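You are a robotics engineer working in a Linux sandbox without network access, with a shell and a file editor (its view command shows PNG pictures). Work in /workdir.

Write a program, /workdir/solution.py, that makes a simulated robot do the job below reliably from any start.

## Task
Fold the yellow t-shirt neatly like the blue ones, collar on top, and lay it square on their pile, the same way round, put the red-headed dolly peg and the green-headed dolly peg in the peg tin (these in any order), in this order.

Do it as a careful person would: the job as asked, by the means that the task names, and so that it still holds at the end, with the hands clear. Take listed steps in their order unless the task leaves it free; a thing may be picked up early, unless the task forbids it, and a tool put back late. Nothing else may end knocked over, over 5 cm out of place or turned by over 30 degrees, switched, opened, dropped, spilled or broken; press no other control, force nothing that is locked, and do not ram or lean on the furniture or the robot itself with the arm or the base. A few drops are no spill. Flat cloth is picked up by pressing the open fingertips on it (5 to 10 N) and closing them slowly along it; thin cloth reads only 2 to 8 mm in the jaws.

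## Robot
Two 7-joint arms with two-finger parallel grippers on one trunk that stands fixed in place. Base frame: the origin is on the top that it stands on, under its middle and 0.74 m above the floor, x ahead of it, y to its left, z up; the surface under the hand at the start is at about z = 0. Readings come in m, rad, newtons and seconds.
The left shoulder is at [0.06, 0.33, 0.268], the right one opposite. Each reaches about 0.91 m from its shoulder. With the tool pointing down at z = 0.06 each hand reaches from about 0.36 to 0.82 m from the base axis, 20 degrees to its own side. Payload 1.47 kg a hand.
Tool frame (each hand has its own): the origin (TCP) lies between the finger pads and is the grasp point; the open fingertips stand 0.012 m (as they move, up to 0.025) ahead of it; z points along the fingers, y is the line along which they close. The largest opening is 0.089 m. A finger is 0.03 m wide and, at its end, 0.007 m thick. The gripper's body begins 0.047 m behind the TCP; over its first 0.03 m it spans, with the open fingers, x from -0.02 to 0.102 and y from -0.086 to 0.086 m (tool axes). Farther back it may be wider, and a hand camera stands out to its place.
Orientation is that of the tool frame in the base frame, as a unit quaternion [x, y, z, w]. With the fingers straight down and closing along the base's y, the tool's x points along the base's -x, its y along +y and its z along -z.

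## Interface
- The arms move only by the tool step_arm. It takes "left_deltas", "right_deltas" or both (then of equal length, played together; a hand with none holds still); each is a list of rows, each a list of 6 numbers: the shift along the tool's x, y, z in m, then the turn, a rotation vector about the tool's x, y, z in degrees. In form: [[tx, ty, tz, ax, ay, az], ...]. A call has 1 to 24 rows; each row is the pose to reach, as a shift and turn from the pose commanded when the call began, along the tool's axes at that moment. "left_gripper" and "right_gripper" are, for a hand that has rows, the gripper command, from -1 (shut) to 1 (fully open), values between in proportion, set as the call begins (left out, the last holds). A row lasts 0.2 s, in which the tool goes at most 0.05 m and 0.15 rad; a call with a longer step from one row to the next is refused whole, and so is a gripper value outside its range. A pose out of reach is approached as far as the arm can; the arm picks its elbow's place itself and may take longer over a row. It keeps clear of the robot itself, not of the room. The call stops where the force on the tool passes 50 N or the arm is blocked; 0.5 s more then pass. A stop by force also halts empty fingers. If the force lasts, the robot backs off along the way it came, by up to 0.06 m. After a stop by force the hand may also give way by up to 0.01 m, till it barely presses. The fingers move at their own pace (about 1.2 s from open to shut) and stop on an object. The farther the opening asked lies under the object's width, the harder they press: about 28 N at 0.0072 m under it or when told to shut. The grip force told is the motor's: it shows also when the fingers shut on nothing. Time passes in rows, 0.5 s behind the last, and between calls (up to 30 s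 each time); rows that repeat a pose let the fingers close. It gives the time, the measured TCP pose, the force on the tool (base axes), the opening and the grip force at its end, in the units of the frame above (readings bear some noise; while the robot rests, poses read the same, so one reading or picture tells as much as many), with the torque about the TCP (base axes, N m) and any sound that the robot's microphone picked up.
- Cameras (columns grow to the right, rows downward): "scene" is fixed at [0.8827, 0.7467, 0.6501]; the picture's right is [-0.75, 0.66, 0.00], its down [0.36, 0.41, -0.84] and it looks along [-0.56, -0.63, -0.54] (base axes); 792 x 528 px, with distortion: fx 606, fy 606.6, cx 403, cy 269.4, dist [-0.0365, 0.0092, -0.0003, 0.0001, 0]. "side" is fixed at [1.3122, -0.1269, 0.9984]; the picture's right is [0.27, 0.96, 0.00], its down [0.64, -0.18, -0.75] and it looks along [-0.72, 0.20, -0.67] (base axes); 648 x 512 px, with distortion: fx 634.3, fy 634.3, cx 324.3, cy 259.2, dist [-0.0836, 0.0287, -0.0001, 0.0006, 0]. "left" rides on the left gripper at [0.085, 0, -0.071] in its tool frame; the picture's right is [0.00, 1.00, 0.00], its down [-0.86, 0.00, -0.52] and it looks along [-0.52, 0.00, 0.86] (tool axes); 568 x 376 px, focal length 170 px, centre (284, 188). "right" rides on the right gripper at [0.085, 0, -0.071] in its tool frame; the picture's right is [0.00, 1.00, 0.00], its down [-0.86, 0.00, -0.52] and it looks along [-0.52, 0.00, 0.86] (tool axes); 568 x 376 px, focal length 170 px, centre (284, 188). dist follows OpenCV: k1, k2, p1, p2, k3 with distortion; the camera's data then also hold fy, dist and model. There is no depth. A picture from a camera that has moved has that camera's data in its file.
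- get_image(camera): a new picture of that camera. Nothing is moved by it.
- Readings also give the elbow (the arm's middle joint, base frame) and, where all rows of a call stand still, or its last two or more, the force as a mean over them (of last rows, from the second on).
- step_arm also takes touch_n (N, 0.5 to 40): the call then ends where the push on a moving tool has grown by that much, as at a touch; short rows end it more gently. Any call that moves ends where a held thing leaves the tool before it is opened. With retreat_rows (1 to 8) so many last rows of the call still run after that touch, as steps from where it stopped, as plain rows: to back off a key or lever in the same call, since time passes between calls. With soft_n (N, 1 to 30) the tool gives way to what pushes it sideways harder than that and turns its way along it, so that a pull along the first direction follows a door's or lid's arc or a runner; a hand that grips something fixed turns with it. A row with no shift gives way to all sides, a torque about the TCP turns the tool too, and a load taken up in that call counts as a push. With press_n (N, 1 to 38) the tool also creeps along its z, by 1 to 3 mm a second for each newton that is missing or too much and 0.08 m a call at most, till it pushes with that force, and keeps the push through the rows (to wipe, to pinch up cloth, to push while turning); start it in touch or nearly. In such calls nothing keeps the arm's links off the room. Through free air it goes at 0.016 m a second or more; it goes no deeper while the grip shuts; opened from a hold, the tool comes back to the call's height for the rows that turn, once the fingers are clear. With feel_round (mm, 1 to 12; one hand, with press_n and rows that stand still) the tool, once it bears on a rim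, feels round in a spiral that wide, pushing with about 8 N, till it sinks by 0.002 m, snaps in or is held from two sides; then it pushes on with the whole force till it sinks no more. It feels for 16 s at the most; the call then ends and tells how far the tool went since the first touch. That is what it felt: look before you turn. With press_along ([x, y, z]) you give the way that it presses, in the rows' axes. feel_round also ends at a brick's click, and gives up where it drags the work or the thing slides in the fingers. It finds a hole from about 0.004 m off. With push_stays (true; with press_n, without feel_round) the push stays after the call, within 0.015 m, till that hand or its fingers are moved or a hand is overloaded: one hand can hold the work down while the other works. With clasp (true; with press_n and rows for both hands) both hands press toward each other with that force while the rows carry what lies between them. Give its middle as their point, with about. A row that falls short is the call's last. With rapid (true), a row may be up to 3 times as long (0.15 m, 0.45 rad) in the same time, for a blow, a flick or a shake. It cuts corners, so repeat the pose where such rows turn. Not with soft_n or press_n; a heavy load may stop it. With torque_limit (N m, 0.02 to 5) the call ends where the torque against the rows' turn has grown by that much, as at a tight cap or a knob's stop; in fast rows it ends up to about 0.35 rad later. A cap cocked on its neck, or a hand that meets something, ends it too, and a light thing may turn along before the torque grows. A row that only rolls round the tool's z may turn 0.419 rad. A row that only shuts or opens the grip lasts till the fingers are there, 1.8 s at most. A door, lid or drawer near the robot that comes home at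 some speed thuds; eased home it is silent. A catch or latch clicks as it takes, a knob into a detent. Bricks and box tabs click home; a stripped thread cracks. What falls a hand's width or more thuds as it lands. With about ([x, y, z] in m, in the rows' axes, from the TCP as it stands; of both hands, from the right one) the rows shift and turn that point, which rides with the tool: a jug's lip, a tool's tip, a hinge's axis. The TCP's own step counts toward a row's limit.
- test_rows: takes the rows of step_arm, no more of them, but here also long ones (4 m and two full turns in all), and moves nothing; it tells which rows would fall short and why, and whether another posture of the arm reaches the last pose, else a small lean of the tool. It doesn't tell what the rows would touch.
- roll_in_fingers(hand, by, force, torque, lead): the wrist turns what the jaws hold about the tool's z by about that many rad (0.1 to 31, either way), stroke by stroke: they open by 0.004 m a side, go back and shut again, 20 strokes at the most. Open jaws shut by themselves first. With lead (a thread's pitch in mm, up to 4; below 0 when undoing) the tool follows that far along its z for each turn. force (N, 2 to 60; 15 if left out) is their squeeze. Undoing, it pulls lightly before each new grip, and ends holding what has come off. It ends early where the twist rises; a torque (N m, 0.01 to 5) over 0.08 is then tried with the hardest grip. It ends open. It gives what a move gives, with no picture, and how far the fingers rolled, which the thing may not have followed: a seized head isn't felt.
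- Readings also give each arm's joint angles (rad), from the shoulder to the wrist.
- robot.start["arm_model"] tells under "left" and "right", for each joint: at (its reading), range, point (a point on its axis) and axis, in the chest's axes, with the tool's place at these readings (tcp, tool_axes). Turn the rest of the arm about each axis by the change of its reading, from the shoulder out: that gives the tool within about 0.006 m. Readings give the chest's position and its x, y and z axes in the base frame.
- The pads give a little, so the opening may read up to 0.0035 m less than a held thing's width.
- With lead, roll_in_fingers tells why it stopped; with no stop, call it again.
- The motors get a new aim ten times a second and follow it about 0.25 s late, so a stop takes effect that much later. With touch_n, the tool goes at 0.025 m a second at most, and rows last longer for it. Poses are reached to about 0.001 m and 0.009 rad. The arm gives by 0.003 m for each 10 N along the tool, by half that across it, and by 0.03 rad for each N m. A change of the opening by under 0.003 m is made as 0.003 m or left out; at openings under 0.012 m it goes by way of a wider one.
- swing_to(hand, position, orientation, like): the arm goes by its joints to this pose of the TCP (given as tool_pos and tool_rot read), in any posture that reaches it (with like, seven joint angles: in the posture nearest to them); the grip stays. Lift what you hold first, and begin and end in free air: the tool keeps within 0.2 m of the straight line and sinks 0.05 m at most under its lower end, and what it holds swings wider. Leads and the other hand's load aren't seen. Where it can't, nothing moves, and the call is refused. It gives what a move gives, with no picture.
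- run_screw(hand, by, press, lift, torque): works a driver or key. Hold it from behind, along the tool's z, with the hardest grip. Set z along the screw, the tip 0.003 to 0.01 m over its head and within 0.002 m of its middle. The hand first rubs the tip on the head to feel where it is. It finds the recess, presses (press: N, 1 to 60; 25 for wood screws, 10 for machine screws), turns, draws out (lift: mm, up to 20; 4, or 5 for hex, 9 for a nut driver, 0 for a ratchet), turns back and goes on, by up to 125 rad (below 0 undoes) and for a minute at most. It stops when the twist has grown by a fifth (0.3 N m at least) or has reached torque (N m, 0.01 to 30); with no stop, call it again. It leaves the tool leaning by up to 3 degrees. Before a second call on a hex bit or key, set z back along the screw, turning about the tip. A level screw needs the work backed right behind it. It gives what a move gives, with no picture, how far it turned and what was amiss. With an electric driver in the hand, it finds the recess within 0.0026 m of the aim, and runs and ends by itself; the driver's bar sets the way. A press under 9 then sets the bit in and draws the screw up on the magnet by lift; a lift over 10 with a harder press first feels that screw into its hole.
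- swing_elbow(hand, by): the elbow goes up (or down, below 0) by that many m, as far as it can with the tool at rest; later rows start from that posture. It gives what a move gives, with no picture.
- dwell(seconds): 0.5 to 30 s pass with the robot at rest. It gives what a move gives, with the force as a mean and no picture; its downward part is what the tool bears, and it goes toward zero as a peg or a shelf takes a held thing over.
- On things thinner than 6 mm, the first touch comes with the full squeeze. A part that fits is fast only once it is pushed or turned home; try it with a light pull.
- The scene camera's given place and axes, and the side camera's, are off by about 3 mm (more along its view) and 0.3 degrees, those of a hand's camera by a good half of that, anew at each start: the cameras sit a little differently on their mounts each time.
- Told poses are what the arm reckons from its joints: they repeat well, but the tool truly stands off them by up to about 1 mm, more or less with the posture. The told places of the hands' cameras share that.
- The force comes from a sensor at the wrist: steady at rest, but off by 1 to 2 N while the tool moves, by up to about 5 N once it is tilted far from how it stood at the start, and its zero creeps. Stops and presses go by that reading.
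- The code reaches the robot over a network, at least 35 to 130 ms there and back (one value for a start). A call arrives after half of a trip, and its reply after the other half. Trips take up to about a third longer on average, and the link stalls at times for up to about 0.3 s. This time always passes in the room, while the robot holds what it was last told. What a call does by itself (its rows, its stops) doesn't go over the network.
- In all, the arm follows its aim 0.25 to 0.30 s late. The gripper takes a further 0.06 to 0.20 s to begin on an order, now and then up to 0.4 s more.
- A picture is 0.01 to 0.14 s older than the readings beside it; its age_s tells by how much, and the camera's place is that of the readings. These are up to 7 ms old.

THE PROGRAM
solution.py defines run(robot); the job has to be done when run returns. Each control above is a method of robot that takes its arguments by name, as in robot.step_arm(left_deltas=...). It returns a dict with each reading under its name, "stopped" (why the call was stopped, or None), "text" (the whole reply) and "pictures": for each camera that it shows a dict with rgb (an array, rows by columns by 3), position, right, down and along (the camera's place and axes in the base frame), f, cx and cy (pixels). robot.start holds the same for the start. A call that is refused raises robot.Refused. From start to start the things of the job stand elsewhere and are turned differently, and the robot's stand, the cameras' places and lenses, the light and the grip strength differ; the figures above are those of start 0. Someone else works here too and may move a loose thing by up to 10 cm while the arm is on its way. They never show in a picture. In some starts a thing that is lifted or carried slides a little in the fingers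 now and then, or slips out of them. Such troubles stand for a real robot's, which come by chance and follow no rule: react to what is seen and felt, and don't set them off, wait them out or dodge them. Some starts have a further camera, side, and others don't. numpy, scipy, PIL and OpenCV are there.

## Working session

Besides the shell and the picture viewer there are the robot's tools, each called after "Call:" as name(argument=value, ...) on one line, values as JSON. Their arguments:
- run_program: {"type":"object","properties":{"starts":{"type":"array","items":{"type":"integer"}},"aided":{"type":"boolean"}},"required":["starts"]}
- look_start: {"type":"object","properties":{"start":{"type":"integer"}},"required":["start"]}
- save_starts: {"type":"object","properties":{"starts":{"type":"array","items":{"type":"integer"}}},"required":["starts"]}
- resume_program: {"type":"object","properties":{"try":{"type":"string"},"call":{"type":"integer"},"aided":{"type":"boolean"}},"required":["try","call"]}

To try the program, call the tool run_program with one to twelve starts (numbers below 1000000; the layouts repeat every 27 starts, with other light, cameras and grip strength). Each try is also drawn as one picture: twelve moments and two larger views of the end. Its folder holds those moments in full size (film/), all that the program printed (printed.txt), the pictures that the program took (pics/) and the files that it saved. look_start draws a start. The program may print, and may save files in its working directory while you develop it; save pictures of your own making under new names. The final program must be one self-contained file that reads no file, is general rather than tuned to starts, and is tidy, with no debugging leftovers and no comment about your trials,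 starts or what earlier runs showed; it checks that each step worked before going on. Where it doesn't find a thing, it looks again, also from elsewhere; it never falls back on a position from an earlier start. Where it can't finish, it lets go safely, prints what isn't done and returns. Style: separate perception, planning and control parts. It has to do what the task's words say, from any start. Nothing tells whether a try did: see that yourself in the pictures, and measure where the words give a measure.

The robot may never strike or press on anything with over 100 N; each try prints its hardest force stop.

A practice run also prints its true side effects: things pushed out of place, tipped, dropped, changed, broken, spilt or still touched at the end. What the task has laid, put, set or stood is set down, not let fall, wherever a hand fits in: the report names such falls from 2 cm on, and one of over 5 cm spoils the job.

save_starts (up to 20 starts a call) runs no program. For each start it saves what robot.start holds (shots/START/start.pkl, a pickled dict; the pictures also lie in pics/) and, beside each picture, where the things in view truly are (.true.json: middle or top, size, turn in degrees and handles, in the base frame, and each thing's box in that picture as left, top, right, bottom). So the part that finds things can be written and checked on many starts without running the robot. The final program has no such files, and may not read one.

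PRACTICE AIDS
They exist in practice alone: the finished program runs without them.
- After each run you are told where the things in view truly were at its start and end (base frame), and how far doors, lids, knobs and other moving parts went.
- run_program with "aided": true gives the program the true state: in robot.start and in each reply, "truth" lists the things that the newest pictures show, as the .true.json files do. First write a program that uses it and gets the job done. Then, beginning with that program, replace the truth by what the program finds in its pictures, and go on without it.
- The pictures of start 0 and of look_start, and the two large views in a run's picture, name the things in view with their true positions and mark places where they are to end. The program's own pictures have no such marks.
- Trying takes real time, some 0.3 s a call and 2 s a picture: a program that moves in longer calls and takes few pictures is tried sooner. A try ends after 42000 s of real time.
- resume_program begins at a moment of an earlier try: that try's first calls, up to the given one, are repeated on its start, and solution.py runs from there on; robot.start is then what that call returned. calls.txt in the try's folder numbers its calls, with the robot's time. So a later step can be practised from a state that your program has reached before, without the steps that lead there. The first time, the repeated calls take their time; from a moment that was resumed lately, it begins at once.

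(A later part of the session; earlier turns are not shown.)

```bash
cd /workdir && wc -l src/*.py && cat src/1_geometry.py src/2_perception.py
```

```text
  101 src/1_geometry.py
  323 src/2_perception.py
  370 src/3_planning.py
  179 src/4_control.py
  394 src/5_job.py
 1367 total
"""Fold the yellow t-shirt, lay it on the pile of blue ones, then put both dolly pegs in the tin.

The shirt is stretched out by its sleeves, laid flat on its front by its hem, folded in from both
sides and then in half, turned round on the table, and carried to the pile with both hands.

Lengths are metres in the base frame, angles are degrees. A pose is the array
[x, y, z, yaw, lean_x, lean_y]: the tool turned by yaw about the vertical and then tipped from
straight down, so that its fingers point along the lean. The fingers close across the yaw, and the
hand's camera sits on the side opposite to it.
"""
from dataclasses import dataclass

import cv2
import numpy as np
from scipy import ndimage, stats
from scipy.spatial.transform import Rotation

HANDS = ('left', 'right')
SHOULDER = {'left': np.array([0.06, 0.33, 0.268]), 'right': np.array([0.06, -0.33, 0.268])}
AHEAD = np.array([1.0, 0.0])
FULL_OPENING = 0.089
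FINGERTIP = 0.025  # how far the nearly shut fingertips stand ahead of the tool's origin

SHIRT_LENGTH, SHIRT_WIDTH, COLLAR_WIDTH = 0.437, 0.32, 0.104
PRINT_TO_COLLAR = 0.158
FOLD_LOSS = 0.027  # the length of cloth that goes into the round of a thick fold
PILE_TOP, PILE_AREA = 0.05, 0.041
TIN_LENGTH, TIN_WIDTH, TIN_RIM, TIN_FLOOR = 0.125, 0.085, 0.053, 0.012
PEG_LENGTH, PEG_WIDTH, PEG_HEIGHT = 0.09, 0.016, 0.016
PEG_HEAD = 0.037  # from a peg's middle to that of its head
PEG_COLOURS = ('red', 'green')


class Trouble(Exception):
    """A step did not work out."""


# ======================================================================================= geometry

def unit(vector):
    return np.asarray(vector, float) / np.linalg.norm(vector)


def heading(vector):
    return float(np.degrees(np.arctan2(vector[1], vector[0])))


def direction(angle):
    return np.array([np.cos(np.radians(angle)), np.sin(np.radians(angle))])


def left_of(vector):
    return np.array([-vector[1], vector[0]])


def near_angle(angle, reference, period=360):
    """The equivalent of an angle that lies nearest to the reference."""
    return reference + (angle - reference + period / 2) % period - period / 2


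@dataclass
class Box:
    """A level rectangle; its length runs along the axis."""
    centre: np.ndarray
    axis: np.ndarray
    length: float
    width: float

    def at(self, along, across=0.0):
        return self.centre + along * self.axis + across * left_of(self.axis)

    def local(self, points):
        return (points - self.centre) @ np.array([self.axis, left_of(self.axis)]).T

    def distance(self, points):
        """Distance from the outline, negative inside."""
        beyond = np.abs(self.local(points)) - [self.length / 2, self.width / 2]
        return np.linalg.norm(np.maximum(beyond, 0), axis=-1) + np.minimum(beyond.max(axis=-1), 0)


def pose(xy, z, yaw, lean=(0, 0)):
    return np.array([xy[0], xy[1], z, yaw, lean[0], lean[1]], float)


def shifted(start, xy=(0, 0), z=0.0):
    return start + pose(xy, z, 0)


def lean_rotation(lean):
    return Rotation.from_rotvec([lean[1], -lean[0], 0], degrees=True)


def orientation(tool):
    fingers_down = Rotation.from_euler('y', 180, degrees=True)
    return lean_rotation(tool[4:]) * Rotation.from_euler('z', tool[3], degrees=True) * fingers_down


def bearing(hand, xy):
    return heading(xy[:2] - SHOULDER[hand][:2])


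# ===================================================================================== perception

class TopView:
    """A hand camera's picture laid onto a level plane.

    red and blue are log ratios to green, light is log green. All three are taken relative to the
    table top in the same picture, which cancels exposure and colour cast.
    """

    def __init__(self, picture, height, around=None, radius=0.15, cell=0.002):
        low, high = ((0.0, -0.65), (0.85, 0.8)) if around is None else (around - radius, around + radius)
        self.cell = cell
        self.points = np.dstack(np.meshgrid(np.arange(low[0], high[0], cell),
                                            np.arange(low[1], high[1], cell), indexing='ij'))
        rays = np.dstack([self.points, np.full(self.points.shape[:2], height)]) - picture['position']
        depth = np.maximum(rays @ picture['along'], 1e-6)
        column = (picture['f'] * (rays @ picture['right']) / depth + picture['cx']).astype('f4')
        row = (picture['f'] * (rays @ picture['down']) / depth + picture['cy']).astype('f4')
        rows, columns = picture['rgb'].shape[:2]
        self.seen = (column >= 0) & (column <= columns - 1) & (row >= 0) & (row <= rows - 1)
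        colours = cv2.remap(self._relative_colours(picture['rgb']), column, row, cv2.INTER_LINEAR)
        self.red, self.blue, self.light = np.moveaxis(colours, -1, 0)

    @staticmethod
    def _relative_colours(rgb):
        red, green, blue = np.moveaxis(np.log(cv2.GaussianBlur(rgb.astype('f4'), (0, 0), 0.7) + 4), -1, 0)
        colours = np.dstack([red - green, blue - green, green])
        sample = colours[::3, ::3].reshape(-1, 3)
        table = sample[(sample[:, 0] < -0.15) & (sample[:, 1] < 0.06) & (sample[:, 1] > -0.3)]
        if len(table) < 100:
            raise Trouble('the table top is not in view')
        return colours - np.median(table, axis=0)

    def bare_table(self):
        return self.seen & (np.abs(self.red) < 0.19) & (np.abs(self.blue) < 0.16)

    def plain_ground(self):
        """1 where there is neither wood nor wicker, yellow cloth or floor."""
        return (self.seen & (self.red - self.blue < 0.5)).astype(float)

    def sample(self, layer, points):
        index = (points - self.points[0, 0]) / self.cell
        return ndimage.map_coordinates(layer, np.moveaxis(index, -1, 0), order=1)


def opened(mask, size):
    return cv2.morphologyEx(mask.astype('u1'), cv2.MORPH_OPEN, np.ones((size, size), 'u1')) > 0


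def grown(mask, size):
    return cv2.dilate(mask.astype('u1'), np.ones((size, size), 'u1')) > 0


def blobs(view, mask, smallest, largest=np.inf):
    """The connected parts of a mask within a range of areas, largest first."""
    _, labels, sizes, _ = cv2.connectedComponentsWithStats(mask.astype('u1'))
    areas = sizes[1:, cv2.CC_STAT_AREA] * view.cell ** 2
    return [labels == index + 1 for index in np.argsort(-areas) if smallest <= areas[index] <= largest]


def extent(points, origin, way, half_width=0.012):
    """How far the points reach from the origin in a narrow lane along the given way."""
    along, across = Box(origin, way, 0, 0).local(points).T
    lane = along[np.abs(across) < half_width]
    return float(np.percentile(lane, 99.5)) if len(lane) else 0.0


def fit_edge(points, origin, way, span):
    """The distance from the origin of the edge that faces the given way, and the angle it is turned by."""
    lanes = np.linspace(-span / 2, span / 2, 9)
    reach = [extent(points, origin + lane * left_of(way), way, span / 16) for lane in lanes]
    slope, offset = stats.siegelslopes(reach, lanes)
    return offset, -np.degrees(np.arctan(slope))


def fit_box(points, axis, spread=30):
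    """The rectangle that the points fill, spurs left out; its axis is within the spread of the given one."""
    sample = points[::max(1, len(points) // 3000) | 1]

    def box_at(angle):
        frame = Box(np.zeros(2), direction(angle), 0, 0)
        low, high = np.percentile(frame.local(sample), [1.5, 98.5], axis=0)
        return Box(frame.at(*(low + high) / 2), frame.axis, *(high - low) / 0.97)

    boxes = (box_at(heading(axis) + turn) for turn in np.arange(-spread, spread + 1, 3))
    box = min(boxes, key=lambda box: box.length * box.width)
    turns = [fit_edge(points, box.centre, side * left_of(box.axis), 0.7 * box.length)[1] for side in (1, -1)]
    return box_at(heading(box.axis) + np.clip(np.mean(turns), -6, 6))


def extreme(points, way):
    reach = points @ way
    return points[reach > reach.max() - 0.002].mean(axis=0)


@dataclass
class Cloth:
    """The yellow shirt's footprint, and the middle of the print on its front if that shows."""
    points: np.ndarray
    area: float
    print_at: np.ndarray


def cloth_mask(view):
    """The largest patch of yellow, with its creases and its print. Wood and wicker are redder."""
    yellow = opened((view.blue < np.minimum(-0.33, -0.78 * view.red)) & (view.red > 0.2), 3)
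    patches = blobs(view, ~opened(~yellow, 5), 0.005)
    return ndimage.binary_fill_holes(patches[0]) if patches else np.zeros_like(view.seen)


def find_cloth(picture, height):
    view = TopView(picture, height)
    mask = cloth_mask(view)
    if not mask.any():
        return None
    prints = blobs(view, mask & (view.red > 0.9), 0.001)
    return Cloth(view.points[mask], mask.sum() * view.cell ** 2, view.points[prints[0]].mean(axis=0) if prints else None)


def corner_at(cloth, tip):
    """A corner of the footprint and the way that it points."""
    corner = cloth.points[np.linalg.norm(cloth.points - tip, axis=1) < 0.028]
    return tip, unit(tip - corner.mean(axis=0))


def find_tips(cloth):
    """The two corners of a heap that lie farthest apart, the right or near one first."""
    hull = cv2.convexHull(cloth.points.astype('f4'))[:, 0].astype(float)
    spans = np.linalg.norm(hull[:, None] - hull[None], axis=-1)
    ends = hull[list(np.unravel_index(spans.argmax(), spans.shape))]
    return [corner_at(cloth, tip) for tip in sorted(ends, key=sum)]


def find_hem(cloth):
    """The straight edge far from the robot, as a box of no length that faces outward, or None."""
    far = cloth.points[cloth.points[:, 0] > cloth.points[:, 0].max() - 0.1]
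    left, right = extreme(far, direction(45)), extreme(far, direction(-45))
    width = np.linalg.norm(left - right)
    if not 0.14 < width < SHIRT_WIDTH + 0.03:
        return None
    middle, outward = (left + right) / 2, -left_of(left - right) / width
    bulge, turn = fit_edge(cloth.points, middle - 0.05 * outward, outward, 0.8 * width)
    if abs(bulge - 0.05) > 0.02 or abs(turn) > 10 or abs(heading(outward)) > 25:
        return None
    return Box(middle, outward, 0, width)


def find_body(cloth):
    """The shirt at full length on its front, as a box along its middle from collar to hem, or None."""
    hem = find_hem(cloth)
    if hem is None or cloth.print_at is not None:
        return None
    offset, turn = fit_edge(cloth.points, hem.at(-0.05), hem.axis, 0.8 * hem.width)
    hem = Box(hem.at(offset - 0.05), direction(heading(hem.axis) + turn), 0, hem.width)
    local = hem.local(cloth.points)
    top = local[local[:, 0] < local[:, 0].min() + 0.04]
    collar = np.array([top[:, 0].min(), top[:, 1].mean()])
    halves = [top[side * (top[:, 1] - collar[1]) > 0.015] for side in (1, -1)]
    if all(len(half) for half in halves):
        left, right = (extreme(half, -AHEAD) for half in halves)
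        if abs(left[1] - right[1] - COLLAR_WIDTH) < 0.025:
            collar = (left + right) / 2
    if abs(collar[0] + SHIRT_LENGTH) > 0.035:
        return None
    return Box(hem.at(collar[0] / 2, collar[1]), hem.axis, -collar[0], hem.width)


def side_reach(cloth, body, side):
    """How far the cloth reaches out from the body's middle line, at several places from shoulder to hem."""
    places = np.linspace(0.05 - body.length / 2, body.length / 2 - 0.02, 14)
    return np.array([extent(cloth.points, body.at(along), side * left_of(body.axis)) for along in places])


def cross_section(cloth, box, along):
    """At a place along a box: how far the cloth's middle lies left of the box's middle line, and how wide it is."""
    left, right = (extent(cloth.points, box.at(along), side * left_of(box.axis), 0.015) for side in (1, -1))
    return (left - right) / 2, left + right


def find_packet(cloth):
    """The folded shirt, front up, its axis running from the collar to the fold, or None."""
    if cloth.print_at is None:
        return None
    box = fit_box(cloth.points, cloth.print_at - cloth.points.mean(axis=0))
    if not (0.17 < box.length < 0.28 and 0.15 < box.width < 0.24 and cloth.area > 0.85 * box.length * box.width):
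        return None
    fold, _ = fit_edge(cloth.points, box.centre, box.axis, 0.75 * box.width)
    collar = np.mean([extent(cloth.points, box.at(0, side * COLLAR_WIDTH / 2), -box.axis, 0.02) for side in (1, -1)])
    return Box(box.at((fold - collar) / 2), box.axis, fold + collar, box.width)


def top_length(cloth, packet):
    """From the packet's fold to the points of its collar, which are too thin to be measured themselves."""
    return (packet.at(packet.length / 2) - cloth.print_at) @ packet.axis + PRINT_TO_COLLAR


def find_room(picture):
    """The x of the table's far edge, and points of what stands on the table besides the shirt."""
    view = TopView(picture, 0.0)
    x, y = np.moveaxis(view.points, -1, 0)
    clear = opened(view.bare_table(), 3) | grown(cloth_mask(view), 9)
    end = x[:, 0][(clear & (np.abs(y) < 0.2)).sum(axis=1) * view.cell > 0.15].max()
    taken = opened(view.seen & ~clear, 4) & (x > 0.18) & (x < end - 0.012)
    return end + 0.012, view.points[taken & grown(~taken, 3)]


def find_free_table(picture):
    """Points on the bare table, with their distances from everything else."""
    view = TopView(picture, 0.0, cell=0.004)
    free = ~opened(~view.bare_table(), 2)
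    return view.points[free], ndimage.distance_transform_edt(free)[free] * view.cell


def find_pile(picture):
    """The top blue shirt, its axis running from the collar to the fold."""
    view = TopView(picture, PILE_TOP - 0.01)
    blue = opened((view.blue - view.red > 0.25) & (view.blue > 0.1), 5)
    for mask in blobs(view, blue, 0.75 * PILE_AREA, 1.4 * PILE_AREA):
        points = view.points[ndimage.binary_fill_holes(mask)]
        box = fit_box(points, AHEAD, 45)
        if box.width > box.length:
            box = fit_box(points, left_of(box.axis), 3)
        along = box.local(points)[:, 0]
        if len(points) * view.cell ** 2 < 0.85 * box.length * box.width or np.ptp(along) > 1.35 * box.width:
            continue
        if (along > along.max() - 0.018).sum() < (along < along.min() + 0.018).sum():
            box.axis, along = -box.axis, -along
        # The thin collar points and the rounded sides read a little small.
        collar, fold = along.min() - 0.008, np.percentile(along, 99.7) + 0.002
        return Box(box.at((collar + fold) / 2), box.axis, fold - collar, box.width + 0.007)
    return None


def tin_silhouette(tin, camera):
    """What the tin covers in the plane of its rim, the outer walls that face the camera included."""
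    half, nadir = np.array([tin.length, tin.width]) / 2, tin.local(camera[:2])
    shrink = (camera[2] - TIN_RIM) / (camera[2] - TIN_FLOOR)
    low = np.minimum(-half, nadir - (half + nadir) * shrink)
    high = np.maximum(half, nadir + (half - nadir) * shrink)
    return Box(tin.at(*(low + high) / 2), tin.axis, *(high - low))


def find_tin(picture, earlier=None):
    """The tin, found by its pale outline round a warm-coloured floor; only about as it stood earlier, if given."""
    view = TopView(picture, TIN_RIM, earlier and earlier.centre, radius=0.2, cell=0.003)
    pale = np.clip(2 - np.abs(view.red - 0.33) / 0.13, 0, 1) * np.clip(2 - np.abs(view.blue - 0.05) / 0.13, 0, 1)
    shine = (pale * np.clip(view.light + 0.9, 0, 1.6)).astype('f4')
    warm = (np.clip((view.red - view.blue - 0.14) / 0.1, 0, 1) * (view.blue > -0.3) * (view.red < 0.7)).astype('f4')
    offsets = np.dstack(np.meshgrid(*[np.arange(-31, 32) * view.cell] * 2, indexing='ij'))

    def match(guess, angle):
        outline = tin_silhouette(Box(guess, direction(angle), TIN_LENGTH, TIN_WIDTH), picture['position'])
        depth = outline.distance(guess + offsets)
        rim, outside, inside = (np.exp(-((depth - at) / 0.0025) ** 2) for at in (-0.003, 0.004, -0.025))
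        scores = (cv2.filter2D(shine, -1, (rim / rim.sum() - outside / outside.sum()).astype('f4'))
                  * cv2.filter2D(warm, -1, (inside / inside.sum()).astype('f4')))
        return scores.max(), angle, view.points[np.unravel_index(scores.argmax(), scores.shape)]

    if earlier is None:
        _, angle, centre = max(match(np.asarray(picture['position'][:2]), angle) for angle in range(0, 180, 12))
    else:
        angle, centre = heading(earlier.axis), earlier.centre
    score, angle, centre = max(match(centre, angle + step) for step in range(-6, 7, 2))
    return Box(centre, direction(angle), TIN_LENGTH, TIN_WIDTH) if score > 0.15 else None


def head_mask(view, colour):
    return view.red > 0.8 if colour == 'red' else (view.red < -0.1) & (view.red + view.blue < -0.22)


def find_heads(view, colour):
    """The places of small balls of a peg head's colour that have plain ground round them."""
    _, _, sizes, middles = cv2.connectedComponentsWithStats(head_mask(view, colour).astype('u1'))
    areas = sizes[:, cv2.CC_STAT_AREA] * view.cell ** 2
    heads = view.points[0, 0] + middles[(areas > 3e-5) & (areas < 6e-4), ::-1] * view.cell
    ring = 0.018 * direction(np.arange(0, 360, 20)).T
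    return heads[view.sample(view.plain_ground(), heads[:, None] + ring).mean(axis=1) > 0.5]


def find_peg(picture, colour, near=None):
    """The peg with a head of this colour: a wooden bar on plain ground. Its axis points to the head."""
    view = TopView(picture, PEG_HEIGHT, near, radius=0.16, cell=0.002 if near is None else 0.001)
    wood = np.clip((view.red - view.blue - 0.3) / 0.2, 0, 1) * (view.blue > -0.38) * (view.red < 0.8)
    ground = view.plain_ground()
    angles = np.radians(np.arange(0, 360, 3))[:, None, None]
    back = np.linspace(0.012, 0.074, 14)[:, None]

    def share(layer, head, *sides):
        x = head[0] - back * np.cos(angles) - np.array(sides) * np.sin(angles)
        y = head[1] - back * np.sin(angles) + np.array(sides) * np.cos(angles)
        return view.sample(layer, np.stack([x, y], axis=-1)).mean(axis=(1, 2))

    best, found = 0.3, None
    for head in find_heads(view, colour):
        scores = share(wood, head, -0.005, 0, 0.005) * share(ground, head, -0.018) * share(ground, head, 0.018)
        if scores.max() > best:
            best, axis = scores.max(), direction(np.degrees(angles.flat[scores.argmax()]))
            found = Box(head - PEG_HEAD * axis, axis, PEG_LENGTH, PEG_WIDTH)
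    if found is None:
        return None
    body = view.points[(wood > 0.5) & (found.distance(view.points) < 0.007)]
    slope, offset = np.polyfit(*found.local(body).T, 1)
    return Box(found.at(0, offset), unit(found.at(1, slope) - found.at(0, 0)), PEG_LENGTH, PEG_WIDTH)


def find_held_head(picture, colour, tips, yaw):
    """How far along the yaw the head of the peg in the jaws is from the fingertips, or None."""
    view = TopView(picture, tips[2] + 0.004, tips[:2], radius=0.1, cell=0.001)
    lane = Box(tips[:2], direction(yaw), 2 * PEG_LENGTH, 0.024)
    heads = blobs(view, opened(head_mask(view, colour) & view.seen & (lane.distance(view.points) < 0), 3), 3e-5, 5e-4)
    if not heads:
        return None
    along = lane.local(view.points[heads[0]].mean(axis=0))[0]
    return min(along, 0.75 * along)  # beyond the fingers only the top of the head shows, and that seems farther off


def heads_in_tin(picture, tin):
    """Where the heads of the pegs in the tin lie, by colour. They look paler in the light that its walls reflect."""
    view = TopView(picture, TIN_FLOOR + PEG_WIDTH / 2, tin.centre, radius=0.1, cell=0.001)
    inside = view.seen & (tin.distance(view.points) < 0)
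    masks = {'red': (view.red > 0.7) & (view.red + view.blue > 0.65), 'green': (view.red < 0.15) & (view.red + view.blue < 0.02)}
    return {colour: view.points[head].mean(axis=0)
            for colour, mask in masks.items() for head in blobs(view, opened(mask & inside, 4), 4e-5, 4e-4)[:1]}
```

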